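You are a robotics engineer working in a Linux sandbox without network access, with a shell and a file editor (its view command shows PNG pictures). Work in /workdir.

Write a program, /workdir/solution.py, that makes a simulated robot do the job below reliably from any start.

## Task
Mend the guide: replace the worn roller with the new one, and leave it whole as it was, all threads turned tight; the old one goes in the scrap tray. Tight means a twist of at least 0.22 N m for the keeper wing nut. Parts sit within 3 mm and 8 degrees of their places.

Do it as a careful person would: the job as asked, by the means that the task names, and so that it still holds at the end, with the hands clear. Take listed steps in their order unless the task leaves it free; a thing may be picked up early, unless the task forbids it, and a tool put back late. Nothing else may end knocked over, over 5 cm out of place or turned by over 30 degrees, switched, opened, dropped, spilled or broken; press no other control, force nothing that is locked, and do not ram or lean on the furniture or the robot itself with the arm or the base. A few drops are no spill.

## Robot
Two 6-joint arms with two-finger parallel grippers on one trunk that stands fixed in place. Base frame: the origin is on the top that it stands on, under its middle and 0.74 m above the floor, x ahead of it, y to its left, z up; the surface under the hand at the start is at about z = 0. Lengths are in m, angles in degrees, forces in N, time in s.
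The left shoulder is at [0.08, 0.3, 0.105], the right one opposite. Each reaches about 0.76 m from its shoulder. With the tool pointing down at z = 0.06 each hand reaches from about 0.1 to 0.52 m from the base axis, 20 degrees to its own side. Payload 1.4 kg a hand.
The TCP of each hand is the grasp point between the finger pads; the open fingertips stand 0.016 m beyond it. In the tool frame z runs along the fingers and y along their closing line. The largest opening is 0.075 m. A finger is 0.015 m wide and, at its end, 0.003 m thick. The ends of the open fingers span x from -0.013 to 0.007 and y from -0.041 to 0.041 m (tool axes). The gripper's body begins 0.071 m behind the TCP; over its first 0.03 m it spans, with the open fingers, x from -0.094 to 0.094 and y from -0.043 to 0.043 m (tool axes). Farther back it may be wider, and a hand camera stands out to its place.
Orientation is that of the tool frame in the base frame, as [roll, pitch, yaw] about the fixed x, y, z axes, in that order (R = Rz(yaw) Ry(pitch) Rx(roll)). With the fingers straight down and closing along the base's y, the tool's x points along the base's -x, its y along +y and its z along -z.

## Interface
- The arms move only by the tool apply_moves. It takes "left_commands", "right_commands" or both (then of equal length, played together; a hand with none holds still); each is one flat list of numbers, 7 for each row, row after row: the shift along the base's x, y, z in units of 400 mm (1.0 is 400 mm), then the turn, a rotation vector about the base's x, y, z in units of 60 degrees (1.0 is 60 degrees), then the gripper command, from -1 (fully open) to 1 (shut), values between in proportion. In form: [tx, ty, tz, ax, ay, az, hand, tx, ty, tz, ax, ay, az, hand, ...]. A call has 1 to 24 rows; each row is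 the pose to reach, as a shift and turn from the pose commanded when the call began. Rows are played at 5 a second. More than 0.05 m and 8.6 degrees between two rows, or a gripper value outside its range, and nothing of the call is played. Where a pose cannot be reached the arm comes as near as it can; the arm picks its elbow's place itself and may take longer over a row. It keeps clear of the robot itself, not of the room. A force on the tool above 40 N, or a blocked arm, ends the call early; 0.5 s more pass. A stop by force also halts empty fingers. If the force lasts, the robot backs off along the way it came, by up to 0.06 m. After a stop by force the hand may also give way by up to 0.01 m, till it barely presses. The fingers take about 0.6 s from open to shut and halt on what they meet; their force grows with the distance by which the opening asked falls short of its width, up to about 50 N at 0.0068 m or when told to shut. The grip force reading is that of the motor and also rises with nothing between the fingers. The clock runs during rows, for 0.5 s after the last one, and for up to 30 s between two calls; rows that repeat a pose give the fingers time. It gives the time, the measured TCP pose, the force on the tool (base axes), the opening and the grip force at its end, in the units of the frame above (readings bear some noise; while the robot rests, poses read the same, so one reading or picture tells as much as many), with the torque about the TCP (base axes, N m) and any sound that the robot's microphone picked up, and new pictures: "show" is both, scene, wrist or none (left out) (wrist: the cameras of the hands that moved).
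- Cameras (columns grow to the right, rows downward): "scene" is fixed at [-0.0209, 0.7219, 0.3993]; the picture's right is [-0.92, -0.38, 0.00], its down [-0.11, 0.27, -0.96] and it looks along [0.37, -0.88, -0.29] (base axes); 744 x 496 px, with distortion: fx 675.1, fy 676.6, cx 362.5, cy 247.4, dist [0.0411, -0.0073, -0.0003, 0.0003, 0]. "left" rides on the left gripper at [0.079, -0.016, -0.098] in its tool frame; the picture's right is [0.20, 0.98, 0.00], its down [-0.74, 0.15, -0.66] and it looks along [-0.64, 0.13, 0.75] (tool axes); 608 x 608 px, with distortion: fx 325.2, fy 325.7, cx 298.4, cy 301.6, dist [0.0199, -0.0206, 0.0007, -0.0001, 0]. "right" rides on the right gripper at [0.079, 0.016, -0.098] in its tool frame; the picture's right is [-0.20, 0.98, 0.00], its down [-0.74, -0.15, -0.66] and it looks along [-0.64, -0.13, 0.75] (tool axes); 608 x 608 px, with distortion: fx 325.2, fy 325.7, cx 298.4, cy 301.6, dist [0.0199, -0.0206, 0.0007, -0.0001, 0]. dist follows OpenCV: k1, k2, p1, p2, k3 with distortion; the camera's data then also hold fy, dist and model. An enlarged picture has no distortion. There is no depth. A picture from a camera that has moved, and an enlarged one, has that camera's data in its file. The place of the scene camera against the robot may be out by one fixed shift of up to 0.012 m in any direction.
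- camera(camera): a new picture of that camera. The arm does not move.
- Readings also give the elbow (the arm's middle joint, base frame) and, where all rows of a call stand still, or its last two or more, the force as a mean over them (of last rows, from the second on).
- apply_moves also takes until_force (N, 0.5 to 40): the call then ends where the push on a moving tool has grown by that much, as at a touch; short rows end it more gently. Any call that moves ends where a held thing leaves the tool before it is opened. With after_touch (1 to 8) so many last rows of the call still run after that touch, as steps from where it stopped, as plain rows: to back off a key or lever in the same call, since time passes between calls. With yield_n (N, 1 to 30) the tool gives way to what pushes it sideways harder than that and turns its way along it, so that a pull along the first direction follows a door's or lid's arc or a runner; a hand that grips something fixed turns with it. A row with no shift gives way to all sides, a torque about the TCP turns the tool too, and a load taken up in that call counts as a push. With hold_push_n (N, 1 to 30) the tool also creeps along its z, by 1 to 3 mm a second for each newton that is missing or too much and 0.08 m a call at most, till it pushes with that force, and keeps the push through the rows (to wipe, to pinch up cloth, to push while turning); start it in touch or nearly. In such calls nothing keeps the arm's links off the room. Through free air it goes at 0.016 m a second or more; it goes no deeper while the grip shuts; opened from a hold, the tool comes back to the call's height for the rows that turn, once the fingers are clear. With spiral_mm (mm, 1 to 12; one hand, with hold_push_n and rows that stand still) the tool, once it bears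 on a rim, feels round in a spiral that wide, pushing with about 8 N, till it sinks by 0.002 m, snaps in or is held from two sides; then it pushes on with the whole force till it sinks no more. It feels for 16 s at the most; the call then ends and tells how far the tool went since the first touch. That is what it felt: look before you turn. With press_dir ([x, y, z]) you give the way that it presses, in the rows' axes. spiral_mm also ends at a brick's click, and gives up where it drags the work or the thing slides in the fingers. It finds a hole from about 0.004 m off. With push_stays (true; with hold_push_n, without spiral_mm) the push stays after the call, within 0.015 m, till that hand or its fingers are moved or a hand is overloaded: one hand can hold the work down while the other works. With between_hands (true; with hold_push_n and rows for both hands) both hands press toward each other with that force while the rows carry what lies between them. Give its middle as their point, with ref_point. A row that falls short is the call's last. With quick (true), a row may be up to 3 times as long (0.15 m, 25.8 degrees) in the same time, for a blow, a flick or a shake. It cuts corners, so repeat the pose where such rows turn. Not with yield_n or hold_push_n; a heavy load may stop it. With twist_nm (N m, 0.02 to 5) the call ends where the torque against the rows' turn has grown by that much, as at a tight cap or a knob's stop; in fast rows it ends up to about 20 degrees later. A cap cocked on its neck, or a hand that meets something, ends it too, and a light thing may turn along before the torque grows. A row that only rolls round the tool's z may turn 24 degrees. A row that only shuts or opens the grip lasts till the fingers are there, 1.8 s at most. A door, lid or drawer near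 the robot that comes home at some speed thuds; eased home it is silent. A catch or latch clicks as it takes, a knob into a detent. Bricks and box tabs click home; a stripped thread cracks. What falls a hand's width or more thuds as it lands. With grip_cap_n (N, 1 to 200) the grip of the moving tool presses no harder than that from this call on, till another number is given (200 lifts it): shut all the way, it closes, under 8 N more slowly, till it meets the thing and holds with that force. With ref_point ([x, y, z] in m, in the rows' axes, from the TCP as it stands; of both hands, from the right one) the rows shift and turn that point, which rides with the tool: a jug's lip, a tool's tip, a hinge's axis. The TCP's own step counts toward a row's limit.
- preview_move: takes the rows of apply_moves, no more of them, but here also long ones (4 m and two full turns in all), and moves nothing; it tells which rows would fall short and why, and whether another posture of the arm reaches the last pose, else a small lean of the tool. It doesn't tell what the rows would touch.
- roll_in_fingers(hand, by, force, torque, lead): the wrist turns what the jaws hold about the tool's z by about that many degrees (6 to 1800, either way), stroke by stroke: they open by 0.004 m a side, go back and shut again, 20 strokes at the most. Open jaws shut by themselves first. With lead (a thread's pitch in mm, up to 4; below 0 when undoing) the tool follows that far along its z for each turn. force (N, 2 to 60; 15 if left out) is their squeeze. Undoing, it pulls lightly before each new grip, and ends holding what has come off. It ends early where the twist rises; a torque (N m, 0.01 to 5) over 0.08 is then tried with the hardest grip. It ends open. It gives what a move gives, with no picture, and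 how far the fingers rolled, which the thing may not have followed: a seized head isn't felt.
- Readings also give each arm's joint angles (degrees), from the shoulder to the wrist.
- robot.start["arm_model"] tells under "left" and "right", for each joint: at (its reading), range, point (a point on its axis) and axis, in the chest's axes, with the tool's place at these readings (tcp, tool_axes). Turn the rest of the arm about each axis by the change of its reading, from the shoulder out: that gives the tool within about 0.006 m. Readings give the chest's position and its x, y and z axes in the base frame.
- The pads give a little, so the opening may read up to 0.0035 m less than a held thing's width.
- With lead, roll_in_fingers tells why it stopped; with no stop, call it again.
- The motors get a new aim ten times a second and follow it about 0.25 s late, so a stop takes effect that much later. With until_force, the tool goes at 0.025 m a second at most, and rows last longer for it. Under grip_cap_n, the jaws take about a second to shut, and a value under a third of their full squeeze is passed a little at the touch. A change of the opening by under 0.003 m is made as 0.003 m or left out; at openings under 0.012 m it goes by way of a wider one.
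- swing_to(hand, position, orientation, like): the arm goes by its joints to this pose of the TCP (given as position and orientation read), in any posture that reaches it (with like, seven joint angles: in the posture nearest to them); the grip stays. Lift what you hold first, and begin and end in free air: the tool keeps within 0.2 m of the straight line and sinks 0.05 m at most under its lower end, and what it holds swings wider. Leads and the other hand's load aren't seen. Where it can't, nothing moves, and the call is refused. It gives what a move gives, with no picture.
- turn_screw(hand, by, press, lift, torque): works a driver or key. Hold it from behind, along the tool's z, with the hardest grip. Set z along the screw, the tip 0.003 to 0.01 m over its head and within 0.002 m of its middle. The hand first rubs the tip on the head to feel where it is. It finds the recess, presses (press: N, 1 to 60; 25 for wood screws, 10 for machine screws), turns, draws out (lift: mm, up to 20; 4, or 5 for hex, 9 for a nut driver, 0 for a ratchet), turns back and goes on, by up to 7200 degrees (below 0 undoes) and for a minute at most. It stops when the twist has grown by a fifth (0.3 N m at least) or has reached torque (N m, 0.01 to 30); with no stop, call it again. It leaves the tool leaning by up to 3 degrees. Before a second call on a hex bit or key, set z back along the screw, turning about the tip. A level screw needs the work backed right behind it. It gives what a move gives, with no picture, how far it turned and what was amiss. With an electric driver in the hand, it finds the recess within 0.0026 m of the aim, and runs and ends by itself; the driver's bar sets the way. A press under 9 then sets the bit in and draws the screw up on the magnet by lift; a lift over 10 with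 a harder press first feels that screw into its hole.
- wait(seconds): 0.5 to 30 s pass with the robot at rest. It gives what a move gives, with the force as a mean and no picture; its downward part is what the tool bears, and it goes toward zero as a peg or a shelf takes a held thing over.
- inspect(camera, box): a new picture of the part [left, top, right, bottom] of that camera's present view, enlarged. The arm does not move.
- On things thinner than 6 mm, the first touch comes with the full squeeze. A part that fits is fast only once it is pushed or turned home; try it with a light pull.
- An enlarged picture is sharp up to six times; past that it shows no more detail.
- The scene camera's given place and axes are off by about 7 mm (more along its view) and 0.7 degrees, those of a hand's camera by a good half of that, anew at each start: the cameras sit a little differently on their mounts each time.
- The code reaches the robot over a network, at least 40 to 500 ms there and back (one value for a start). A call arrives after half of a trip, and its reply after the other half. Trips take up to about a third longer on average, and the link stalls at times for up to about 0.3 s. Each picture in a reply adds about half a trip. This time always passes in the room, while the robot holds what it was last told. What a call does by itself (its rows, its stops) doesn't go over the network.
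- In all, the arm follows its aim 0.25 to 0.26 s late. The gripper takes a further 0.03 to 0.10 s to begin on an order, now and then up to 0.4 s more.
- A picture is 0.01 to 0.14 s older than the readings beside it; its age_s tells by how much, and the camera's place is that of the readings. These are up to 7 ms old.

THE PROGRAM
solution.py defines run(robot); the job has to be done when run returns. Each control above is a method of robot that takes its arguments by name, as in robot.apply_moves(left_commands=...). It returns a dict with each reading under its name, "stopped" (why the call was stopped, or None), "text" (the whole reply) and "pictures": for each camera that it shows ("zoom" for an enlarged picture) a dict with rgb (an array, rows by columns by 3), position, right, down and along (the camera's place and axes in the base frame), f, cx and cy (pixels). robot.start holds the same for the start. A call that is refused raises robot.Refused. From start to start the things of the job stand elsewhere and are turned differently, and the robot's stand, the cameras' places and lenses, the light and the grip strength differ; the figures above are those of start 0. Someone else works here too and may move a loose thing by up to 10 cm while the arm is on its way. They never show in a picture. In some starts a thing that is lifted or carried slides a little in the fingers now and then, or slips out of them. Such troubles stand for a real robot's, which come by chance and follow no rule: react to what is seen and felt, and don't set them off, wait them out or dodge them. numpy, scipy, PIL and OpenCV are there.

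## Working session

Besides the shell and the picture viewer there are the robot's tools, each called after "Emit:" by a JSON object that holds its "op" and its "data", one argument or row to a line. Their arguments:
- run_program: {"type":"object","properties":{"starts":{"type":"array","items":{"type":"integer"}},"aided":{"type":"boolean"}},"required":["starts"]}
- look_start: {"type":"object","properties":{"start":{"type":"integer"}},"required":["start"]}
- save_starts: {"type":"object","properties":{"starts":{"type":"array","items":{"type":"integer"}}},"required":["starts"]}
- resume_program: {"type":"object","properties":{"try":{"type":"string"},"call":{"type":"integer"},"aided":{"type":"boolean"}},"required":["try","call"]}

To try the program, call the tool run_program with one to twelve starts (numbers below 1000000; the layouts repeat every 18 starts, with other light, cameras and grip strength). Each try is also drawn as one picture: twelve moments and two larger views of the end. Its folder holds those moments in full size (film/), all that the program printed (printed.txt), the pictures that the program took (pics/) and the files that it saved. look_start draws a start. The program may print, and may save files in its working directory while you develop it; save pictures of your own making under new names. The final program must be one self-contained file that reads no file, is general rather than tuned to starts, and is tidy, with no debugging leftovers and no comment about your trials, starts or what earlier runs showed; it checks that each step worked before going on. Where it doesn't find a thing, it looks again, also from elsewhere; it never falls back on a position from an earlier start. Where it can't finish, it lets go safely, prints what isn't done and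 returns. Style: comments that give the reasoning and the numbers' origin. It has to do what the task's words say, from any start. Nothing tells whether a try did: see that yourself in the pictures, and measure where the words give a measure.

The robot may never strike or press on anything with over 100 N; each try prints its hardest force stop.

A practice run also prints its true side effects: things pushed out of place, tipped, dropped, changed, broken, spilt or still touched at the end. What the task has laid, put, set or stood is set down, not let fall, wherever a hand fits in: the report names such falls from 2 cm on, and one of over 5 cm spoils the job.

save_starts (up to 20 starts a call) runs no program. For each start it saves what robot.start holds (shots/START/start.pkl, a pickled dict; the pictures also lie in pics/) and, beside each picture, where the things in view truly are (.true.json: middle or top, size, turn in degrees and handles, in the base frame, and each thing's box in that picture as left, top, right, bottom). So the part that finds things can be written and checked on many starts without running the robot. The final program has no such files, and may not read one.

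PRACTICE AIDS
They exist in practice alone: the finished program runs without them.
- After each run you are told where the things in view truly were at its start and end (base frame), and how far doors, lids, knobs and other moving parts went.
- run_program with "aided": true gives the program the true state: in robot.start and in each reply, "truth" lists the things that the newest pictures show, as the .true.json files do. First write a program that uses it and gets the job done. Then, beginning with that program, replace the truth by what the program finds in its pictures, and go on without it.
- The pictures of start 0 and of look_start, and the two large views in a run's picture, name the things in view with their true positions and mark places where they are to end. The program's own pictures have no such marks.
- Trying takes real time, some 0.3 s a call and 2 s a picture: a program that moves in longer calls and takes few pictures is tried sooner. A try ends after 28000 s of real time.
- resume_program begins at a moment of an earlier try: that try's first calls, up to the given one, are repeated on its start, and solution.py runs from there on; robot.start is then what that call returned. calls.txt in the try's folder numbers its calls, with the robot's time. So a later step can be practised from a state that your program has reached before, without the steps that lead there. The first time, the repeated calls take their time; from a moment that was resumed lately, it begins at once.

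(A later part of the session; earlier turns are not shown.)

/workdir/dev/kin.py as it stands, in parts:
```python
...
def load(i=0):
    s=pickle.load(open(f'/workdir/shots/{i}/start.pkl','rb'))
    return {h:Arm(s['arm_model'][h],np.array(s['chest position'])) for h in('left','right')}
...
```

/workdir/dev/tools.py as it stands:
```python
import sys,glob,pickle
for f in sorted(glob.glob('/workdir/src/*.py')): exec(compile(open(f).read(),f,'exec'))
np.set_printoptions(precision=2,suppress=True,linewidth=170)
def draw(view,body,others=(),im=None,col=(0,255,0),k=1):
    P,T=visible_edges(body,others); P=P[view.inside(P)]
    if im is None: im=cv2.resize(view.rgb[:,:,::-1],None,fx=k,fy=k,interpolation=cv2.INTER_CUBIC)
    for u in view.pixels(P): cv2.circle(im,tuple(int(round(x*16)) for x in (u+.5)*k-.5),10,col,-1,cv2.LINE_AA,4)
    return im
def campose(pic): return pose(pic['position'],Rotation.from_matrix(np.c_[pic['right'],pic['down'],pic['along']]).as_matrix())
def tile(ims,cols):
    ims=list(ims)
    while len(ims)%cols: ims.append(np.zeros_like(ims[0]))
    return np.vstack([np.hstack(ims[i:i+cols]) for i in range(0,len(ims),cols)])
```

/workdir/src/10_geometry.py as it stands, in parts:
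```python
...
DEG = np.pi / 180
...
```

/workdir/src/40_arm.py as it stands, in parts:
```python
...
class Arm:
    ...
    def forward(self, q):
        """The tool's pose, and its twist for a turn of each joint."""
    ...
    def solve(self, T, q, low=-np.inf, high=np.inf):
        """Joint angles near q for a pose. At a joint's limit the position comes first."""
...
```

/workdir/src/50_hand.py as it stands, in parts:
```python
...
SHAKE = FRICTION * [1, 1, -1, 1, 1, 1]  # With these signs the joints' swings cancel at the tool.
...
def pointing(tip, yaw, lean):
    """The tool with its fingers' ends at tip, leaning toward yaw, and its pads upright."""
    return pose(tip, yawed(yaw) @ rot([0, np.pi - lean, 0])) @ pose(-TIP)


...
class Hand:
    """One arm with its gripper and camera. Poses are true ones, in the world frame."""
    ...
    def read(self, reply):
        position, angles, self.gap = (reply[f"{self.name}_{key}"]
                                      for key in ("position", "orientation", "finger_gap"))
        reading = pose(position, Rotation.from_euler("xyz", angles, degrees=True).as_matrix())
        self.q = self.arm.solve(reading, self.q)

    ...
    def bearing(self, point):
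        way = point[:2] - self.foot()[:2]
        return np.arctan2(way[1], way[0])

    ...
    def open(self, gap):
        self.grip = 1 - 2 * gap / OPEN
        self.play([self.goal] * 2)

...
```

Emit:
{"op": "run_program", "data": {
  "starts": [0,1,2,3,4,5,6,7,8,9],
  "aided": true
}}

```text
start 0: the program ran to its end; ended at 208 s after 60 calls; force stops 0; side effects: none; picture: runs/011_start0/film.png
truly, at the start (base frame, m): bronze washer middle [0.34, 0.119, 0.026], turned -90.0 degrees; bronze washer middle [0.34, 0.031, 0.026], turned -90.0 degrees; bronze washer middle [0.34, 0.119, 0.078], turned -90.0 degrees; bronze washer middle [0.34, 0.031, 0.078], turned -90.0 degrees; new roller middle [0.253, -0.154, 0.032], turned -54.0 degrees; new roller middle [0.34, 0.031, 0.052], turned -90.0 degrees; keeper plate middle [0.34, 0.075, 0.088], turned -90.0 degrees; spacer collar middle [0.34, 0.119, 0.096], turned -90.0 degrees; spacer collar middle [0.34, 0.031, 0.096], turned -90.0 degrees; keeper wing nut middle [0.34, 0.119, 0.111], turned -90.0 degrees; keeper wing nut middle [0.34, 0.031, 0.111], turned -90.0 degrees; worn roller middle [0.34, 0.119, 0.052], turned -90.0 degrees; guide scrap top [0.4, -0.16, 0.014], turned -90.0 degrees; scrap tray middle [0.4, -0.16, 0.024], turned -90.0 degrees; guide bracket middle [0.345, 0.075, 0.062], turned -90.0 degrees; gate guide kitting board middle [0.325, 0.075, 0.008], turned -90.0 degrees
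truly, at the end (base frame, m): bronze washer middle [0.34, 0.119, 0.026], turned -90.0 degrees; bronze washer middle [0.34, 0.031, 0.026], turned -90.0 degrees; bronze washer middle [0.34, 0.119, 0.078], turned -90.0 degrees; bronze washer middle [0.34, 0.031, 0.078], turned -90.0 degrees; new roller middle [0.34, 0.031, 0.052], turned -90.0 degrees; keeper plate middle [0.34, 0.075, 0.088], turned -90.0 degrees; spacer collar middle [0.34, 0.119, 0.096], turned -90.0 degrees; spacer collar middle [0.34, 0.031, 0.096], turned -90.0 degrees; keeper wing nut middle [0.34, 0.119, 0.111], turned -90.0 degrees; keeper wing nut middle [0.34, 0.031, 0.111], turned -90.0 degrees; worn roller middle [0.34, 0.119, 0.052], turned -90.0 degrees; guide scrap top [0.4, -0.16, 0.014], turned -90.0 degrees; scrap tray middle [0.4, -0.16, 0.024], turned -90.0 degrees; guide leaflet middle [0.59, 0.075, 0.133], turned -90.0 degrees; guide bracket middle [0.345, 0.075, 0.062], turned -90.0 degrees; gate guide kitting board middle [0.325, 0.075, 0.008], turned -90.0 degrees

start 1: the program ran to its end; ended at 231 s after 60 calls; force stops 0; side effects: none; picture: runs/011_start1/film.png
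truly, at the start (base frame, m): new roller middle [0.235, -0.2, 0.032], turned 125.0 degrees; new roller middle [0.39, -0.019, 0.052], turned -90.0 degrees; keeper plate middle [0.39, 0.025, 0.088], turned -90.0 degrees; spacer collar middle [0.39, 0.069, 0.096], turned -90.0 degrees; spacer collar middle [0.39, -0.019, 0.096], turned -90.0 degrees; keeper wing nut middle [0.39, 0.069, 0.111], turned -90.0 degrees; keeper wing nut middle [0.39, -0.019, 0.111], turned -90.0 degrees; worn roller middle [0.39, 0.069, 0.052], turned -90.0 degrees; guide scrap top [0.373, -0.201, 0.014], turned 6.0 degrees; scrap tray middle [0.373, -0.201, 0.024], turned 6.0 degrees; guide bracket middle [0.395, 0.025, 0.062], turned -90.0 degrees; gate guide kitting board middle [0.375, 0.025, 0.008], turned -90.0 degrees; green work t-shirt middle [0.343, 0.592, 0.044], its own corners (two of the hem, then the upper outer ends) [[0.437, 0.6, 0.003], [0.333, 0.574, 0.002], [0.424, 0.721, 0.012], [0.412, 0.533, 0.001]], the middle of its top edge [0.233, 0.624, 0.005], 12% lying open; guide leaflet middle [0.648, 0.039, 0.133], turned -89.0 degrees
truly, at the end (base frame, m): new roller middle [0.235, -0.2, 0.032], turned 125.0 degrees; new roller middle [0.39, -0.019, 0.052], turned -90.0 degrees; keeper plate middle [0.39, 0.025, 0.088], turned -90.0 degrees; spacer collar middle [0.39, 0.069, 0.096], turned -90.0 degrees; spacer collar middle [0.39, -0.019, 0.096], turned -90.0 degrees; keeper wing nut middle [0.39, 0.069, 0.111], turned -90.0 degrees; keeper wing nut middle [0.39, -0.019, 0.111], turned -90.0 degrees; worn roller middle [0.39, 0.069, 0.052], turned -90.0 degrees; guide scrap top [0.373, -0.201, 0.014], turned 6.0 degrees; scrap tray middle [0.373, -0.201, 0.024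], turned 6.0 degrees; guide leaflet middle [0.648, 0.039, 0.133], turned -89.0 degrees; guide bracket middle [0.395, 0.025, 0.062], turned -90.0 degrees; gate guide kitting board middle [0.375, 0.025, 0.008], turned -90.0 degrees; green work t-shirt middle [0.343, 0.592, 0.044], its own corners (two of the hem, then the upper outer ends) [[0.437, 0.6, 0.003], [0.333, 0.574, 0.002], [0.424, 0.721, 0.012], [0.412, 0.533, 0.001]], the middle of its top edge [0.233, 0.624, 0.005], 12% lying open

start 2: the program ran to its end; ended at 213 s after 60 calls; force stops 0; side effects: none; picture: runs/011_start2/film.png
truly, at the start (base frame, m): bronze washer middle [0.34, 0.069, 0.026], turned -90.0 degrees; bronze washer middle [0.34, 0.069, 0.078], turned -90.0 degrees; new roller middle [0.265, -0.232, 0.032], turned 66.0 degrees; new roller middle [0.34, -0.019, 0.052], turned -90.0 degrees; keeper plate middle [0.34, 0.025, 0.088], turned -90.0 degrees; spacer collar middle [0.34, 0.069, 0.096], turned -90.0 degrees; spacer collar middle [0.34, -0.019, 0.096], turned -90.0 degrees; keeper wing nut middle [0.34, 0.069, 0.111], turned -90.0 degrees; keeper wing nut middle [0.34, -0.019, 0.111], turned -90.0 degrees; worn roller middle [0.34, 0.069, 0.052], turned -90.0 degrees; guide scrap top [0.4, -0.21, 0.014], turned -90.0 degrees; scrap tray middle [0.4, -0.21, 0.024], turned -90.0 degrees; guide bracket middle [0.345, 0.025, 0.062], turned -90.0 degrees; gate guide kitting board middle [0.325, 0.025, 0.008], turned -90.0 degrees; green work t-shirt middle [0.293, 0.592, 0.044], its own corners (two of the hem, then the upper outer ends) [[0.387, 0.6, 0.003], [0.283, 0.574, 0.002], [0.374, 0.721, 0.012], [0.362, 0.533, 0.001]], the middle of its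 top edge [0.183, 0.624, 0.005], 12% lying open; guide leaflet middle [0.59, 0.025, 0.133], turned -90.0 degrees
truly, at the end (base frame, m): bronze washer middle [0.34, 0.069, 0.026], turned -90.0 degrees; bronze washer middle [0.34, 0.069, 0.078], turned -90.0 degrees; new roller middle [0.34, -0.019, 0.052], turned -90.0 degrees; keeper plate middle [0.34, 0.025, 0.088], turned -90.0 degrees; spacer collar middle [0.34, 0.069, 0.096], turned -90.0 degrees; spacer collar middle [0.34, -0.019, 0.096], turned -90.0 degrees; keeper wing nut middle [0.34, 0.069, 0.111], turned -90.0 degrees; keeper wing nut middle [0.34, -0.019, 0.111], turned -90.0 degrees; worn roller middle [0.34, 0.069, 0.052], turned -90.0 degrees; guide scrap top [0.4, -0.21, 0.014], turned -90.0 degrees; scrap tray middle [0.4, -0.21, 0.024], turned -90.0 degrees; guide leaflet middle [0.59, 0.025, 0.133], turned -90.0 degrees; guide bracket middle [0.345, 0.025, 0.062], turned -90.0 degrees; gate guide kitting board middle [0.325, 0.025, 0.008], turned -90.0 degrees; green work t-shirt middle [0.293, 0.592, 0.044], its own corners (two of the hem, then the upper outer ends) [[0.387, 0.6, 0.003], [0.283, 0.574, 0.002], [0.374, 0.721, 0.012], [0.362, 0.533, 0.001]], the middle of its top edge [0.183, 0.624, 0.005], 12% lying open

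start 3: the program ran to its end; ended at 223 s after 60 calls; force stops 0; side effects: none; picture: runs/011_start3/film.png
truly, at the start (base frame, m): bronze washer middle [0.39, 0.169, 0.026], turned -90.0 degrees; bronze washer middle [0.39, 0.081, 0.026], turned -90.0 degrees; bronze washer middle [0.39, 0.169, 0.078], turned -90.0 degrees; bronze washer middle [0.39, 0.081, 0.078], turned -90.0 degrees; new roller middle [0.199, -0.087, 0.028], turned -127.0 degrees; new roller middle [0.39, 0.081, 0.052], turned -90.0 degrees; keeper plate middle [0.39, 0.125, 0.088], turned -90.0 degrees; spacer collar middle [0.39, 0.169, 0.096], turned -90.0 degrees; spacer collar middle [0.39, 0.081, 0.096], turned -90.0 degrees; keeper wing nut middle [0.39, 0.169, 0.111], turned -90.0 degrees; keeper wing nut middle [0.39, 0.081, 0.111], turned -90.0 degrees; worn roller middle [0.39, 0.169, 0.052], turned -90.0 degrees; guide scrap top [0.45, -0.11, 0.014], turned -90.0 degrees; guide bracket middle [0.395, 0.125, 0.062], turned -90.0 degrees; gate guide kitting board middle [0.375, 0.125, 0.008], turned -90.0 degrees; scrap tray middle [0.45, -0.11, 0.024], turned -90.0 degrees
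truly, at the end (base frame, m): bronze washer middle [0.39, 0.169, 0.026], turned -90.0 degrees; bronze washer middle [0.39, 0.081, 0.026], turned -90.0 degrees; bronze washer middle [0.39, 0.169, 0.078], turned -90.0 degrees; bronze washer middle [0.39, 0.081, 0.078], turned -90.0 degrees; new roller middle [0.199, -0.087, 0.028], turned -127.0 degrees; new roller middle [0.39, 0.081, 0.052], turned -90.0 degrees; keeper plate middle [0.39, 0.125, 0.088], turned -90.0 degrees; spacer collar middle [0.39, 0.169, 0.096], turned -90.0 degrees; spacer collar middle [0.39, 0.081, 0.096], turned -90.0 degrees; keeper wing nut middle [0.39, 0.169, 0.111], turned -90.0 degrees; keeper wing nut middle [0.39, 0.081, 0.111], turned -90.0 degrees; worn roller middle [0.39, 0.169, 0.052], turned -90.0 degrees; guide scrap top [0.45, -0.11, 0.014], turned -90.0 degrees; scrap tray middle [0.45, -0.11, 0.024], turned -90.0 degrees; guide leaflet middle [0.64, 0.125, 0.133], turned -90.0 degrees; guide bracket middle [0.395, 0.125, 0.062], turned -90.0 degrees

start 4: the program ran to its end; ended at 223 s after 60 calls; force stops 0; side effects: none; picture: runs/011_start4/film.png
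truly, at the start (base frame, m): new roller middle [0.221, -0.152, 0.032], turned -36.0 degrees; new roller middle [0.34, 0.031, 0.052], turned -90.0 degrees; keeper plate middle [0.34, 0.075, 0.088], turned -90.0 degrees; spacer collar middle [0.34, 0.119, 0.096], turned -90.0 degrees; spacer collar middle [0.34, 0.031, 0.096], turned -90.0 degrees; keeper wing nut middle [0.34, 0.119, 0.111], turned -90.0 degrees; keeper wing nut middle [0.34, 0.031, 0.111], turned -90.0 degrees; worn roller middle [0.34, 0.119, 0.052], turned -90.0 degrees; guide scrap top [0.4, -0.16, 0.014], turned -90.0 degrees; scrap tray middle [0.4, -0.16, 0.024], turned -90.0 degrees; guide bracket middle [0.345, 0.075, 0.062], turned -90.0 degrees; gate guide kitting board middle [0.325, 0.075, 0.008], turned -90.0 degrees; guide leaflet middle [0.593, 0.059, 0.133], turned -91.0 degrees; green work t-shirt middle [0.293, 0.642, 0.044], its own corners (two of the hem, then the upper outer ends) [[0.387, 0.65, 0.003], [0.283, 0.624, 0.002], [0.374, 0.771, 0.012], [0.362, 0.583, 0.001]], the middle of its top edge [0.183, 0.674, 0.005], 12% lying open
truly, at the end (base frame, m): new roller middle [0.221, -0.152, 0.032], turned -36.0 degrees; new roller middle [0.34, 0.031, 0.052], turned -90.0 degrees; keeper plate middle [0.34, 0.075, 0.088], turned -90.0 degrees; spacer collar middle [0.34, 0.119, 0.096], turned -90.0 degrees; spacer collar middle [0.34, 0.031, 0.096], turned -90.0 degrees; keeper wing nut middle [0.34, 0.119, 0.111], turned -90.0 degrees; keeper wing nut middle [0.34, 0.031, 0.111], turned -90.0 degrees; worn roller middle [0.34, 0.119, 0.052], turned -90.0 degrees; guide scrap top [0.4, -0.16, 0.014], turned -90.0 degrees; scrap tray middle [0.4, -0.16, 0.024], turned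 -90.0 degrees; guide leaflet middle [0.593, 0.059, 0.133], turned -91.0 degrees; guide bracket middle [0.345, 0.075, 0.062], turned -90.0 degrees; gate guide kitting board middle [0.325, 0.075, 0.008], turned -90.0 degrees; green work t-shirt middle [0.293, 0.642, 0.044], its own corners (two of the hem, then the upper outer ends) [[0.387, 0.65, 0.003], [0.283, 0.624, 0.002], [0.374, 0.771, 0.012], [0.362, 0.583, 0.001]], the middle of its top edge [0.183, 0.674, 0.005], 12% lying open

start 5: the program ran to its end; ended at 222 s after 60 calls; force stops 0; side effects: none; picture: runs/011_start5/film.png
truly, at the start (base frame, m): bronze washer middle [0.34, 0.119, 0.026], turned -90.0 degrees; bronze washer middle [0.34, 0.031, 0.026], turned -90.0 degrees; bronze washer middle [0.34, 0.119, 0.078], turned -90.0 degrees; bronze washer middle [0.34, 0.031, 0.078], turned -90.0 degrees; new roller middle [0.214, -0.09, 0.032], turned -56.0 degrees; new roller middle [0.34, 0.031, 0.052], turned -90.0 degrees; keeper plate middle [0.34, 0.075, 0.088], turned -90.0 degrees; spacer collar middle [0.34, 0.119, 0.096], turned -90.0 degrees; spacer collar middle [0.34, 0.031, 0.096], turned -90.0 degrees; keeper wing nut middle [0.34, 0.119, 0.111], turned -90.0 degrees; keeper wing nut middle [0.34, 0.031, 0.111], turned -90.0 degrees; worn roller middle [0.34, 0.119, 0.052], turned -90.0 degrees; guide scrap top [0.4, -0.16, 0.014], turned -90.0 degrees; scrap tray middle [0.4, -0.16, 0.024], turned -90.0 degrees; guide bracket middle [0.345, 0.075, 0.062], turned -90.0 degrees; gate guide kitting board middle [0.325, 0.075, 0.008], turned -90.0 degrees
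truly, at the end (base frame, m): bronze washer middle [0.34, 0.119, 0.026], turned -90.0 degrees; bronze washer middle [0.34, 0.031, 0.026], turned -90.0 degrees; bronze washer middle [0.34, 0.119, 0.078], turned -90.0 degrees; bronze washer middle [0.34, 0.031, 0.078], turned -90.0 degrees; new roller middle [0.34, 0.031, 0.052], turned -90.0 degrees; keeper plate middle [0.34, 0.075, 0.088], turned -90.0 degrees; spacer collar middle [0.34, 0.119, 0.096], turned -90.0 degrees; spacer collar middle [0.34, 0.031, 0.096], turned -90.0 degrees; keeper wing nut middle [0.34, 0.119, 0.111], turned -90.0 degrees; keeper wing nut middle [0.34, 0.031, 0.111], turned -90.0 degrees; worn roller middle [0.34, 0.119, 0.052], turned -90.0 degrees; guide scrap top [0.4, -0.16, 0.014], turned -90.0 degrees; scrap tray middle [0.4, -0.16, 0.024], turned -90.0 degrees; guide leaflet middle [0.59, 0.075, 0.133], turned -90.0 degrees; guide bracket middle [0.345, 0.075, 0.062], turned -90.0 degrees; gate guide kitting board middle [0.325, 0.075, 0.008], turned -90.0 degrees

start 6: the program ran to its end; ended at 229 s after 60 calls; force stops 0; side effects: none; picture: runs/011_start6/film.png
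truly, at the start (base frame, m): new roller middle [0.268, -0.079, 0.032], turned 137.0 degrees; new roller middle [0.34, 0.031, 0.052], turned -90.0 degrees; keeper plate middle [0.34, 0.075, 0.088], turned -90.0 degrees; spacer collar middle [0.34, 0.119, 0.096], turned -90.0 degrees; spacer collar middle [0.34, 0.031, 0.096], turned -90.0 degrees; keeper wing nut middle [0.34, 0.119, 0.111], turned -90.0 degrees; keeper wing nut middle [0.34, 0.031, 0.111], turned -90.0 degrees; worn roller middle [0.34, 0.119, 0.052], turned -90.0 degrees; guide scrap top [0.4, -0.16, 0.014], turned -90.0 degrees; scrap tray middle [0.4, -0.16, 0.024], turned -90.0 degrees; guide bracket middle [0.345, 0.075, 0.062], turned -90.0 degrees; gate guide kitting board middle [0.325, 0.075, 0.008], turned -90.0 degrees; guide leaflet middle [0.59, 0.075, 0.133], turned -90.0 degrees; green work t-shirt middle [0.293, 0.642, 0.044], its own corners (two of the hem, then the upper outer ends) [[0.387, 0.65, 0.003], [0.283, 0.624, 0.002], [0.374, 0.771, 0.012], [0.362, 0.583, 0.001]], the middle of its top edge [0.183, 0.674, 0.005], 12% lying open
truly, at the end (base frame, m): new roller middle [0.268, -0.079, 0.032], turned 137.0 degrees; new roller middle [0.34, 0.031, 0.052], turned -90.0 degrees; keeper plate middle [0.34, 0.075, 0.088], turned -90.0 degrees; spacer collar middle [0.34, 0.119, 0.096], turned -90.0 degrees; spacer collar middle [0.34, 0.031, 0.096], turned -90.0 degrees; keeper wing nut middle [0.34, 0.119, 0.111], turned -90.0 degrees; keeper wing nut middle [0.34, 0.031, 0.111], turned -90.0 degrees; worn roller middle [0.34, 0.119, 0.052], turned -90.0 degrees; guide scrap top [0.4, -0.16, 0.014], turned -90.0 degrees; scrap tray middle [0.4, -0.16, 0.024], turned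 -90.0 degrees; guide leaflet middle [0.59, 0.075, 0.133], turned -90.0 degrees; guide bracket middle [0.345, 0.075, 0.062], turned -90.0 degrees; gate guide kitting board middle [0.325, 0.075, 0.008], turned -90.0 degrees; green work t-shirt middle [0.293, 0.642, 0.044], its own corners (two of the hem, then the upper outer ends) [[0.387, 0.65, 0.003], [0.283, 0.624, 0.002], [0.374, 0.771, 0.012], [0.362, 0.583, 0.001]], the middle of its top edge [0.183, 0.674, 0.005], 12% lying open

start 7: the program ran to its end; ended at 216 s after 60 calls; force stops 0; side effects: none; picture: runs/011_start7/film.png
truly, at the start (base frame, m): bronze washer middle [0.34, 0.119, 0.026], turned -90.0 degrees; bronze washer middle [0.34, 0.031, 0.026], turned -90.0 degrees; bronze washer middle [0.34, 0.119, 0.078], turned -90.0 degrees; bronze washer middle [0.34, 0.031, 0.078], turned -90.0 degrees; new roller middle [0.268, -0.141, 0.032], turned -21.0 degrees; new roller middle [0.34, 0.031, 0.052], turned -90.0 degrees; keeper plate middle [0.34, 0.075, 0.088], turned -90.0 degrees; spacer collar middle [0.34, 0.119, 0.096], turned -90.0 degrees; spacer collar middle [0.34, 0.031, 0.096], turned -90.0 degrees; keeper wing nut middle [0.34, 0.119, 0.111], turned -90.0 degrees; keeper wing nut middle [0.34, 0.031, 0.111], turned -90.0 degrees; worn roller middle [0.34, 0.119, 0.052], turned -90.0 degrees; guide scrap top [0.4, -0.16, 0.014], turned -90.0 degrees; scrap tray middle [0.4, -0.16, 0.024], turned -90.0 degrees; guide bracket middle [0.345, 0.075, 0.062], turned -90.0 degrees; gate guide kitting board middle [0.325, 0.075, 0.008], turned -90.0 degrees
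truly, at the end (base frame, m): bronze washer middle [0.34, 0.119, 0.026], turned -90.0 degrees; bronze washer middle [0.34, 0.031, 0.026], turned -90.0 degrees; bronze washer middle [0.34, 0.119, 0.078], turned -90.0 degrees; bronze washer middle [0.34, 0.031, 0.078], turned -90.0 degrees; new roller middle [0.268, -0.141, 0.032], turned -21.0 degrees; new roller middle [0.34, 0.031, 0.052], turned -90.0 degrees; keeper plate middle [0.34, 0.075, 0.088], turned -90.0 degrees; spacer collar middle [0.34, 0.119, 0.096], turned -90.0 degrees; spacer collar middle [0.34, 0.031, 0.096], turned -90.0 degrees; keeper wing nut middle [0.34, 0.119, 0.111], turned -90.0 degrees; keeper wing nut middle [0.34, 0.031, 0.111], turned -90.0 degrees; worn roller middle [0.34, 0.119, 0.052], turned -90.0 degrees; guide scrap top [0.4, -0.16, 0.014], turned -90.0 degrees; scrap tray middle [0.4, -0.16, 0.024], turned -90.0 degrees; guide leaflet middle [0.59, 0.075, 0.133], turned -90.0 degrees; guide bracket middle [0.345, 0.075, 0.062], turned -90.0 degrees

start 8: the program ran to its end; ended at 209 s after 60 calls; force stops 0; side effects: none; picture: runs/011_start8/film.png
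truly, at the start (base frame, m): bronze washer middle [0.39, 0.169, 0.026], turned -90.0 degrees; bronze washer middle [0.39, 0.081, 0.026], turned -90.0 degrees; bronze washer middle [0.39, 0.169, 0.078], turned -90.0 degrees; bronze washer middle [0.39, 0.081, 0.078], turned -90.0 degrees; new roller middle [0.234, -0.095, 0.032], turned 123.0 degrees; new roller middle [0.39, 0.081, 0.052], turned -90.0 degrees; keeper plate middle [0.39, 0.125, 0.088], turned -90.0 degrees; spacer collar middle [0.39, 0.169, 0.096], turned -90.0 degrees; spacer collar middle [0.39, 0.081, 0.096], turned -90.0 degrees; keeper wing nut middle [0.39, 0.169, 0.111], turned -90.0 degrees; keeper wing nut middle [0.39, 0.081, 0.111], turned -90.0 degrees; worn roller middle [0.39, 0.169, 0.052], turned -90.0 degrees; guide scrap top [0.45, -0.11, 0.014], turned -90.0 degrees; guide bracket middle [0.395, 0.125, 0.062], turned -90.0 degrees; gate guide kitting board middle [0.375, 0.125, 0.008], turned -90.0 degrees; scrap tray middle [0.45, -0.11, 0.024], turned -90.0 degrees
truly, at the end (base frame, m): bronze washer middle [0.39, 0.169, 0.026], turned -90.0 degrees; bronze washer middle [0.39, 0.081, 0.026], turned -90.0 degrees; bronze washer middle [0.39, 0.169, 0.078], turned -90.0 degrees; bronze washer middle [0.39, 0.081, 0.078], turned -90.0 degrees; new roller middle [0.39, 0.081, 0.052], turned -90.0 degrees; keeper plate middle [0.39, 0.125, 0.088], turned -90.0 degrees; spacer collar middle [0.39, 0.169, 0.096], turned -90.0 degrees; spacer collar middle [0.39, 0.081, 0.096], turned -90.0 degrees; keeper wing nut middle [0.39, 0.169, 0.111], turned -90.0 degrees; keeper wing nut middle [0.39, 0.081, 0.111], turned -90.0 degrees; worn roller middle [0.39, 0.169, 0.052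], turned -90.0 degrees; guide scrap top [0.45, -0.11, 0.014], turned -90.0 degrees; scrap tray middle [0.45, -0.11, 0.024], turned -90.0 degrees; guide leaflet middle [0.64, 0.125, 0.133], turned -90.0 degrees; guide bracket middle [0.395, 0.125, 0.062], turned -90.0 degrees; gate guide kitting board middle [0.375, 0.125, 0.008], turned -90.0 degrees

start 9: the program ran to its end; ended at 206 s after 60 calls; force stops 0; side effects: none; picture: runs/011_start9/film.png
truly, at the start (base frame, m): new roller middle [0.219, -0.147, 0.032], turned 142.0 degrees; new roller middle [0.34, -0.019, 0.052], turned -90.0 degrees; keeper plate middle [0.34, 0.025, 0.088], turned -90.0 degrees; spacer collar middle [0.34, 0.069, 0.096], turned -90.0 degrees; spacer collar middle [0.34, -0.019, 0.096], turned -90.0 degrees; keeper wing nut middle [0.34, 0.069, 0.111], turned -90.0 degrees; keeper wing nut middle [0.34, -0.019, 0.111], turned -90.0 degrees; worn roller middle [0.34, 0.069, 0.052], turned -90.0 degrees; guide scrap top [0.4, -0.21, 0.014], turned -90.0 degrees; scrap tray middle [0.4, -0.21, 0.024], turned -90.0 degrees; guide bracket middle [0.345, 0.025, 0.062], turned -90.0 degrees; gate guide kitting board middle [0.325, 0.025, 0.008], turned -90.0 degrees; green work t-shirt middle [0.293, 0.592, 0.044], its own corners (two of the hem, then the upper outer ends) [[0.387, 0.6, 0.003], [0.283, 0.574, 0.002], [0.374, 0.721, 0.012], [0.362, 0.533, 0.001]], the middle of its top edge [0.183, 0.624, 0.005], 12% lying open; guide leaflet middle [0.59, 0.025, 0.133], turned -90.0 degrees
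truly, at the end (base frame, m): new roller middle [0.219, -0.147, 0.032], turned 142.0 degrees; new roller middle [0.34, -0.019, 0.052], turned -90.0 degrees; keeper plate middle [0.34, 0.025, 0.088], turned -90.0 degrees; spacer collar middle [0.34, 0.069, 0.096], turned -90.0 degrees; spacer collar middle [0.34, -0.019, 0.096], turned -90.0 degrees; keeper wing nut middle [0.34, 0.069, 0.111], turned -90.0 degrees; keeper wing nut middle [0.34, -0.019, 0.111], turned -90.0 degrees; worn roller middle [0.34, 0.069, 0.052], turned -90.0 degrees; guide scrap top [0.4, -0.21, 0.014], turned -90.0 degrees; scrap tray middle [0.4, -0.21, 0.024], turned -90.0 degrees; guide leaflet middle [0.59, 0.025, 0.133], turned -90.0 degrees; guide bracket middle [0.345, 0.025, 0.062], turned -90.0 degrees; gate guide kitting board middle [0.325, 0.025, 0.008], turned -90.0 degrees; green work t-shirt middle [0.293, 0.592, 0.044], its own corners (two of the hem, then the upper outer ends) [[0.387, 0.6, 0.003], [0.283, 0.574, 0.002], [0.374, 0.721, 0.012], [0.362, 0.533, 0.001]], the middle of its top edge [0.183, 0.624, 0.005], 12% lying open
```

```bash
cd /workdir; for i in 0 1 2 3 4 5 6 7 8 9; do echo $i $(head -1 runs/011_start$i/times.txt) $(tail -n1 runs/011_start$i/times.txt); grep ' b ' runs/011_start$i/log.txt; done; cat runs/011_start{0,1}/log.txt
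```

```text
0 1 apply_moves 5455.3 1.85 1.6 60 apply_moves 5681.3 3.12 207.6
 b [0.31, 0.77, 0.89, 0.75, 0.56, 0.67] sag [-0.11, 0.03, 0.09, 0.1, -0.01, -0.17] rep [0.21, 0.18, 0.38, 0.21, 0.32, 0.12]
 b [0.22, 1.33, 1.26, 1.1, 0.48, 0.75] sag [-0.11, 0.07, 0.13, 0.06, -0.06, -0.1] rep [0.25, 0.18, 0.27, 0.22, 0.34, 0.16]
1 1 apply_moves 5530.5 1.77 1.8 60 apply_moves 5758.9 2.96 230.3
 b [0.45, 0.74, 0.9, 0.78, 0.88, 0.73] sag [0.12, -0.1, 0.15, 0.16, 0.08, 0.12] rep [0.25, 0.27, 0.43, 0.17, 0.16, 0.33]
 b [0.24, 1.18, 1.13, 1.09, 0.75, 0.6] sag [0.08, 0.13, 0.04, 0.21, 0.09, 0.02] rep [0.2, 0.53, 1.07, 0.66, 0.1, 0.22]
2 1 apply_moves 5455.2 1.95 1.7 60 apply_moves 5687.0 2.86 212.4
 b [0.38, 0.78, 1.03, 0.9, 0.78, 0.76] sag [0.06, 0.02, 0.12, 0.05, 0.14, 0.01] rep [0.25, 0.27, 0.3, 0.34, 0.15, 0.32]
 b [0.24, 0.85, 0.56, 0.8, 0.79, 0.65] sag [0.09, 0.09, 0.07, 0.17, 0.06, -0.01] rep [0.03, 0.71, 1.03, 0.63, 0.1, 0.24]
3 1 apply_moves 5492.1 2.26 1.8 60 apply_moves 5733.2 3.47 222.4
 b [0.37, 0.74, 0.86, 0.79, 0.83, 0.57] sag [-0.09, -0.02, 0.13, 0.07, -0.03, -0.08] rep [0.14, 0.21, 0.17, 0.04, 0.14, 0.47]
 b [0.24, 1.22, 1.12, 1.14, 0.75, 0.47] sag [0.04, -0.17, 0.45, -0.15, 0.14, 0.04] rep [0.12, 0.25, 0.49, 0.44, 0.03, 0.09]
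4 1 apply_moves 5455.6 1.66 1.8 60 apply_moves 5698.7 4.32 222.9
 b [0.29, 0.68, 0.94, 0.92, 0.74, 0.52] sag [-0.05, -0.06, 0.21, 0.05, 0.03, -0.11] rep [0.18, 0.2, 0.25, 0.26, 0.26, 0.2]
 b [0.29, 1.2, 1.14, 1.07, 0.75, 0.69] sag [-0.08, -0.03, 0.37, -0.24, -0.04, -0.04] rep [0.19, 0.3, 0.36, 0.59, 0.21, 0.21]
5 1 apply_moves 5489.5 3.20 1.9 60 apply_moves 5727.1 3.26 222.0
 b [0.45, 0.55, 0.79, 0.85, 0.64, 0.8] sag [-0.03, 0.2, -0.21, 0.31, 0.11, -0.1] rep [0.23, 0.21, 0.42, 0.27, 0.28, 0.32]
 b [0.32, 1.05, 0.89, 0.99, 0.59, 0.69] sag [0.02, -0.07, 0.43, -0.07, -0.03, -0.05] rep [0.43, 0.33, 0.75, 0.72, 0.64, 0.4]
6 1 apply_moves 5455.2 2.58 1.8 60 apply_moves 5700.9 3.41 228.3
 b [0.38, 0.66, 0.84, 0.69, 0.61, 0.63] sag [0.05, 0.01, 0.04, 0.1, 0.13, 0.06] rep [0.13, 0.07, 0.27, 0.14, 0.23, 0.3]
 b [0.38, 1.15, 1.04, 1.01, 0.66, 0.47] sag [0.04, 0.06, 0.24, 0.07, 0.04, 0.03] rep [0.11, 0.16, 0.03, 0.39, 0.11, 0.17]
7 1 apply_moves 5530.5 2.08 1.7 60 apply_moves 5753.1 3.03 215.4
 b [0.38, 0.71, 0.97, 0.94, 0.73, 0.51] sag [-0.02, -0.04, 0.16, -0.04, 0.07, -0.07] rep [0.36, 0.07, 0.32, 0.45, 0.37, 0.32]
 b [0.27, 1.06, 1.02, 1.08, 0.68, 0.61] sag [0.08, -0.03, 0.24, 0.06, 0.08, 0.04] rep [0.27, 0.46, 0.52, 0.2, 0.37, 0.31]
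8 1 apply_moves 5492.1 2.21 1.9 60 apply_moves 5711.7 3.51 209.1
 b [0.3, 0.72, 0.93, 0.79, 0.73, 0.6] sag [-0.07, 0.01, 0.23, -0.06, 0.0, -0.1] rep [0.23, 0.17, 0.41, 0.09, 0.2, 0.32]
 b [0.27, 1.11, 0.88, 0.87, 0.85, 0.56] sag [-0.1, -0.12, 0.42, -0.07, 0.04, -0.04] rep [0.23, 0.6, 0.62, 0.29, 0.29, 0.07]
9 1 apply_moves 5492.0 3.24 1.8 60 apply_moves 5716.4 3.70 205.7
 b [0.38, 0.81, 1.01, 0.83, 0.72, 0.81] sag [0.03, 0.11, 0.1, 0.04, 0.2, -0.06] rep [0.19, 0.34, 0.27, 0.26, 0.36, 0.11]
 b [0.19, 1.16, 0.97, 0.88, 0.73, 0.68] sag [-0.06, 0.09, 0.03, 0.33, 0.06, -0.01] rep [0.25, 0.13, 0.05, 0.07, 0.11, 0.3]
near [-6.8 -8.2 98.2 70.1 87.7 -6.4]
 b [0.31, 0.77, 0.89, 0.75, 0.56, 0.67] sag [-0.11, 0.03, 0.09, 0.1, -0.01, -0.17] rep [0.21, 0.18, 0.38, 0.21, 0.32, 0.12]
  A3      mean [-0.03, 0.07, 0.18, 0.01, 0.07, 0.03] hist [-0.09, -0.12, -0.08, 0.07, 0.01, -0.06] phase [0.01, 0.06, 0.04, 0.06, -0.0, 0.03] cart sd [0.8 0.4 0.3]
  A3slow  mean [-0.05, 0.13, 0.07, 0.05, 0.02, -0.03] hist [-0.0, -0.05, -0.02, 0.07, 0.11, 0.02] phase [0.02, 0.07, 0.14, 0.12, 0.02, 0.04] cart sd [0.5 0.3 0.7]
  B4      mean [-0.01, -0.01, 0.25, -0.02, 0.03, 0.01] hist [0.04, -0.0, 0.03, 0.0, 0.02, 0.06] phase [0.06, -0.03, -0.02, -0.01, 0.01, 0.03] cart sd [0.4 0.4 0.3]
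  D       mean [-0.09, 0.04, 0.21, 0.0, 0.03, -0.07] hist [0.04, 0.0, -0.02, -0.02, 0.03, 0.01] phase [0.06, -0.04, -0.02, 0.06, 0.06, 0.08] cart sd [0.4 0.4 0.1]
  c2      mean [-0.0, 0.09, 0.13, -0.01, 0.12, 0.06] hist [0.08, -0.0, 0.02, 0.09, 0.12, 0.1] phase [0.0, -0.01, -0.06, -0.11, -0.06, -0.06] cart sd [0.5 0.3 0.3]
  c3      mean [-0.0, -0.01, 0.33, -0.13, 0.12, 0.06] hist [0.03, 0.15, 0.22, 0.16, 0.09, -0.0] phase [-0.01, -0.34, -0.47, -0.41, -0.22, -0.3] cart sd [0.3 0.5 0.7]
far [ 3.1 13.4 79.3 49.3 91.9  2.4]
 b [0.22, 1.33, 1.26, 1.1, 0.48, 0.75] sag [-0.11, 0.07, 0.13, 0.06, -0.06, -0.1] rep [0.25, 0.18, 0.27, 0.22, 0.34, 0.16]
  A3      mean [-0.03, 0.13, 0.01, 0.11, 0.13, 0.06] hist [-0.01, -0.0, -0.06, 0.04, 0.04, -0.01] phase [0.07, 0.07, -0.01, 0.02, -0.01, 0.06] cart sd [0.6 0.7 0.9]
  A3slow  mean [-0.04, -0.02, 0.18, 0.09, 0.03, 0.1] hist [-0.04, -0.04, -0.07, -0.03, 0.07, -0.07] phase [0.1, 0.01, -0.01, 0.03, 0.02, 0.0] cart sd [0.3 0.9 0.3]
  B4      mean [-0.07, 0.16, -0.01, 0.15, 0.04, 0.05] hist [-0.02, -0.04, -0.03, -0.04, 0.06, 0.04] phase [0.02, 0.03, -0.14, -0.12, -0.03, 0.0] cart sd [0.2 0.4 0.9]
  D       mean [-0.1, 0.2, 0.24, -0.04, -0.09, 0.01] hist [0.03, 0.12, 0.23, 0.06, -0.0, 0.02] phase [0.11, -0.21, -0.1, -0.09, -0.01, -0.0] cart sd [0.7 1.  1.2]
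  c2      mean [-0.08, 0.22, 0.22, -0.09, -0.05, 0.03] hist [0.11, 0.05, 0.01, 0.01, 0.09, 0.05] phase [0.03, -0.2, -0.59, -0.29, 0.02, -0.09] cart sd [1.  0.7 1.8]
  c3      mean [-0.1, 0.2, 0.02, 0.14, -0.03, -0.01] hist [-0.02, 0.19, 0.21, 0.02, -0.06, -0.08] phase [0.05, -0.55, -0.86, -0.46, -0.17, -0.3] cart sd [2.1 0.8 0.5]
near [-6.9 -8.2 98.2 70.1 87.7 -6.5]
 b [0.45, 0.74, 0.9, 0.78, 0.88, 0.73] sag [0.12, -0.1, 0.15, 0.16, 0.08, 0.12] rep [0.25, 0.27, 0.43, 0.17, 0.16, 0.33]
  A3      mean [-0.05, 0.07, 0.19, -0.03, -0.04, -0.2] hist [-0.03, -0.01, -0.06, 0.02, 0.1, 0.11] phase [0.04, 0.13, 0.03, 0.02, 0.08, 0.03] cart sd [0.5 0.4 0.5]
  A3slow  mean [0.08, 0.0, 0.17, 0.05, 0.09, -0.03] hist [0.03, 0.01, 0.08, 0.08, 0.14, 0.17] phase [0.05, -0.02, -0.16, -0.06, -0.02, -0.01] cart sd [0.5 0.4 0.7]
  B4      mean [-0.08, 0.07, 0.22, -0.06, -0.04, -0.21] hist [-0.02, 0.08, 0.05, -0.01, 0.02, 0.05] phase [-0.06, 0.05, 0.08, 0.01, -0.01, -0.03] cart sd [0.4 0.3 0.2]
  D       mean [-0.04, 0.1, 0.03, 0.03, -0.05, -0.11] hist [0.09, -0.07, 0.1, 0.07, 0.07, 0.02] phase [-0.02, 0.02, -0.11, -0.07, -0.07, 0.01] cart sd [0.1 0.3 1.1]
  c2      mean [0.02, -0.03, 0.26, -0.08, 0.06, -0.01] hist [-0.06, -0.04, -0.08, 0.0, 0.04, -0.04] phase [0.05, -0.1, -0.24, -0.19, -0.02, -0.03] cart sd [0.4 0.5 0.7]
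  c3      mean [0.08, 0.04, 0.29, -0.09, 0.17, -0.03] hist [0.07, -0.07, 0.03, 0.09, 0.07, 0.06] phase [-0.18, -0.43, -0.74, -0.43, -0.33, -0.31] cart sd [1.2 0.3 1.6]
far [ 3.  13.4 79.3 49.3 91.9  2.4]
 b [0.24, 1.18, 1.13, 1.09, 0.75, 0.6] sag [0.08, 0.13, 0.04, 0.21, 0.09, 0.02] rep [0.2, 0.53, 1.07, 0.66, 0.1, 0.22]
  A3      mean [-0.01, -0.0, 0.15, 0.06, 0.1, -0.02] hist [0.11, 0.01, -0.14, -0.05, 0.16, 0.19] phase [0.07, 0.17, 0.12, 0.1, -0.04, -0.0] cart sd [0.4 0.8 1.2]
  A3slow  mean [0.12, 0.27, -0.02, 0.15, 0.08, 0.01] hist [0.11, -0.12, -0.12, -0.04, 0.13, 0.23] phase [0.09, 0.11, 0.06, 0.01, 0.1, 0.14] cart sd [0.6 1.3 0.5]
  B4      mean [-0.03, 0.03, 0.42, -0.12, 0.04, -0.11] hist [-0.02, -0.03, 0.06, 0.07, 0.01, 0.01] phase [0.13, 0.07, -0.09, -0.14, 0.01, 0.01] cart sd [0.6 1.2 1. ]
  D       mean [-0.09, 0.2, 0.29, 0.03, -0.01, -0.1] hist [0.12, 0.07, 0.03, 0.04, 0.09, 0.06] phase [-0.02, -0.04, -0.29, -0.13, -0.03, -0.09] cart sd [0.5 0.8 2.1]
  c2      mean [0.04, 0.04, 0.42, -0.13, 0.07, -0.07] hist [0.11, 0.16, -0.07, -0.1, 0.17, 0.17] phase [0.11, 0.05, -0.13, -0.25, -0.02, -0.03] cart sd [0.8 1.  1.6]
  c3      mean [0.01, 0.3, 0.0, 0.1, 0.03, -0.16] hist [-0.02, 0.2, 0.52, 0.12, -0.04, 0.03] phase [0.11, -0.6, -0.87, -0.53, -0.19, -0.1] cart sd [2.1 1.3 1.9]
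```

```bash
cd /workdir
cat > /tmp/t4.py <<'E'
exec(open('/workdir/dev/tools.py').read())
st=pickle.load(open('/workdir/shots/1/start.pkl','rb'))
class Rb: start=st
H=Hand(Rb,'left')
def show(p,yaw,lean):
    T=pointing(np.array(p),yaw,lean*DEG); q=H.arm.solve(T,H.arm.zero); J=H.arm.forward(q)[1]
    print(p,round(yaw/DEG),lean,q/DEG,'swing',(J@SHAKE)*[1e3,1e3,1e3,57,57,57])
p=[.39,-.019,.106]; az=H.bearing(np.array(p))
for d in(-90,-45,0,45,90):
    for l in(10,20,30): show(p,az+d*DEG,l)
show([.39,-.019,.145],az+.6,25)
p=[.34,.031,.11]; az=H.bearing(np.array(p))
for d in(-90,-45,0,45,90): show(p,az+d*DEG,20)
for d in(-90,-45,0,45,90): show(p,az+d*DEG,10)
E
python3 /tmp/t4.py; python3 - <<'E'
import pickle,numpy as np
np.set_printoptions(precision=2,suppress=True,linewidth=170)
for name in('near','far'):
  for pn in('A3','A3slow','B4','D','c2','c3'):
    C=[];M=[]
    for i in range(10):
        d=pickle.load(open(f'/workdir/runs/011_start{i}/data.pkl','rb'))
        if (name,pn) not in d: continue
        J=d[name,'b'][3]; C+=list(d[name,pn]@J[:3].T*1e3)
    C=np.array(C); print(name,pn,len(C),'mean',C.mean(0),'sd',C.std(0),'max',abs(C-C.mean(0)).max(0))
E
```

```text
[0.39, -0.019, 0.106] -134 10 [ 45.7   51.14  30.11  98.45  80.   -88.3 ] swing [-1.73 -0.19 -4.52  1.32  0.25  0.24]
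[0.39, -0.019, 0.106] -134 20 [ 41.61  52.27  28.1  100.5   70.02 -92.56] swing [-1.92 -0.08 -4.95  1.38  0.42  0.2 ]
[0.39, -0.019, 0.106] -134 30 [ 37.62  55.34  23.78 104.56  60.2  -97.38] swing [-2.24  0.02 -5.36  1.44  0.58  0.11]
[0.39, -0.019, 0.106] -89 10 [ 45.18  51.27  30.01  91.46  83.09 -43.4 ] swing [-1.93 -0.57 -4.57  1.23  0.3   0.33]
[0.39, -0.019, 0.106] -89 20 [ 42.27  37.34  55.08  73.57  75.57 -44.97] swing [-1.32 -1.15 -4.43  1.2   0.49  0.39]
[0.39, -0.019, 0.106] -89 30 [ 39.1   28.68  70.71  60.21  67.51 -45.82] swing [-0.9  -1.5  -4.47  1.16  0.68  0.42]
[0.39, -0.019, 0.106] -44 10 [44.02 51.34 30.01 88.64 90.    0.  ] swing [-1.82 -0.96 -4.7   1.13  0.29  0.37]
[0.39, -0.019, 0.106] -44 20 [44.02 33.2  62.28 64.51 90.    0.  ] swing [-0.99 -1.73 -4.18  1.02  0.39  0.46]
[0.39, -0.019, 0.106] -44 30 [44.02 21.82 81.83 46.35 90.    0.  ] swing [-0.53 -2.15 -3.93  0.91  0.51  0.53]
[0.39, -0.019, 0.106] 1 10 [42.86 51.27 30.01 91.47 96.91 43.41] swing [-1.45 -1.07 -4.83  1.1   0.22  0.33]
[0.39, -0.019, 0.106] 1 20 [ 45.78  37.34  55.08  73.57 104.43  44.98] swing [-0.77 -1.7  -4.14  0.98  0.17  0.39]
[0.39, -0.019, 0.106] 1 30 [ 48.95  28.68  70.7   60.22 112.5   45.83] swing [-0.45 -2.12 -3.63  0.86  0.12  0.42]
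[0.39, -0.019, 0.106] 46 10 [ 42.35  51.14  30.11  98.45 100.    88.31] swing [-1.09 -0.87 -4.9   1.14  0.15  0.24]
[0.39, -0.019, 0.106] 46 20 [ 46.43  52.28  28.09 100.51 109.98  92.57] swing [-1.01 -0.88 -4.54  1.07 -0.03  0.2 ]
[0.39, -0.019, 0.106] 46 30 [ 50.42  55.35  23.75 104.58 119.79  97.39] swing [-1.   -0.91 -4.19  1.   -0.19  0.11]
[0.39, -0.019, 0.145] -10 25 [ 46.7   32.58  54.79  72.22 104.75  34.39] swing [-0.63 -1.97 -4.05  0.91  0.22  0.44]
[0.34, 0.031, 0.11] -134 20 [ 41.    26.91  69.96  84.16  70.02 -93.03] swing [-0.48 -0.61 -3.11  1.38  0.43  0.19]
[0.34, 0.031, 0.11] -89 20 [ 41.76  18.79  81.89  65.4   75.49 -45.31] swing [-0.36 -1.26 -2.86  1.2   0.5   0.39]
[0.34, 0.031, 0.11] -44 20 [43.84 15.68 86.49 57.83 90.    0.  ] swing [-0.14 -1.78 -2.65  1.02  0.4   0.46]
[0.34, 0.031, 0.11] 1 20 [ 45.93  18.78  81.89  65.4  104.51  45.31] swing [ 0.17 -1.87 -2.57  0.98  0.17  0.39]
[0.34, 0.031, 0.11] 46 20 [ 46.7   26.91  69.96  84.17 109.97  93.04] swing [ 0.37 -1.53 -2.7   1.07 -0.03  0.19]
[0.34, 0.031, 0.11] -134 10 [ 45.82  26.4   70.59  82.65  80.   -87.99] swing [-0.38 -0.78 -2.71  1.32  0.25  0.24]
[0.34, 0.031, 0.11] -89 10 [ 45.21  26.5   70.59  75.64  83.12 -43.19] swing [-0.57 -1.16 -2.76  1.22  0.3   0.33]
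[0.34, 0.031, 0.11] -44 10 [43.84 26.57 70.6  72.82 90.    0.  ] swing [-0.44 -1.52 -2.88  1.13  0.29  0.37]
[0.34, 0.031, 0.11] 1 10 [42.48 26.5  70.59 75.64 96.88 43.2 ] swing [-0.06 -1.6  -3.01  1.1   0.23  0.33]
[0.34, 0.031, 0.11] 46 10 [41.87 26.4  70.59 82.66 99.99 88.  ] swing [ 0.31 -1.38 -3.08  1.14  0.16  0.24]
near A3 40 mean [-0.36  0.38 -1.1 ] sd [0.68 0.43 0.49] max [1.45 1.02 1.21]
near A3slow 40 mean [-0.39  0.34 -1.16] sd [0.62 0.45 0.62] max [1.52 1.04 1.33]
near B4 40 mean [-0.44  0.23 -1.24] sd [0.46 0.32 0.36] max [1.03 0.83 1.04]
near D 40 mean [-0.45  0.3  -1.18] sd [0.47 0.37 0.59] max [1.14 0.8  1.4 ]
near c2 40 mean [-0.39  0.39 -1.22] sd [0.53 0.43 0.67] max [1.58 0.91 1.86]
near c3 40 mean [-0.44  0.3  -1.32] sd [0.79 0.63 1.26] max [1.82 1.4  2.35]
far A3 40 mean [-0.81  0.35 -1.9 ] sd [0.73 0.74 1.64] max [1.93 1.55 3.98]
far A3slow 40 mean [-0.48  0.31 -2.15] sd [0.65 0.88 1.6 ] max [1.64 3.22 3.48]
far B4 40 mean [-0.55  0.24 -2.19] sd [0.6  0.67 0.85] max [1.61 1.86 1.86]
far D 40 mean [-0.44  0.38 -2.58] sd [0.53 0.66 1.3 ] max [1.22 1.48 3.29]
far c2 40 mean [-0.49  0.27 -2.6 ] sd [0.8  0.93 1.49] max [1.76 2.03 3.14]
far c3 40 mean [-0.43  0.42 -2.24] sd [1.53 0.99 1.19] max [3.6  1.88 2.72]
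```

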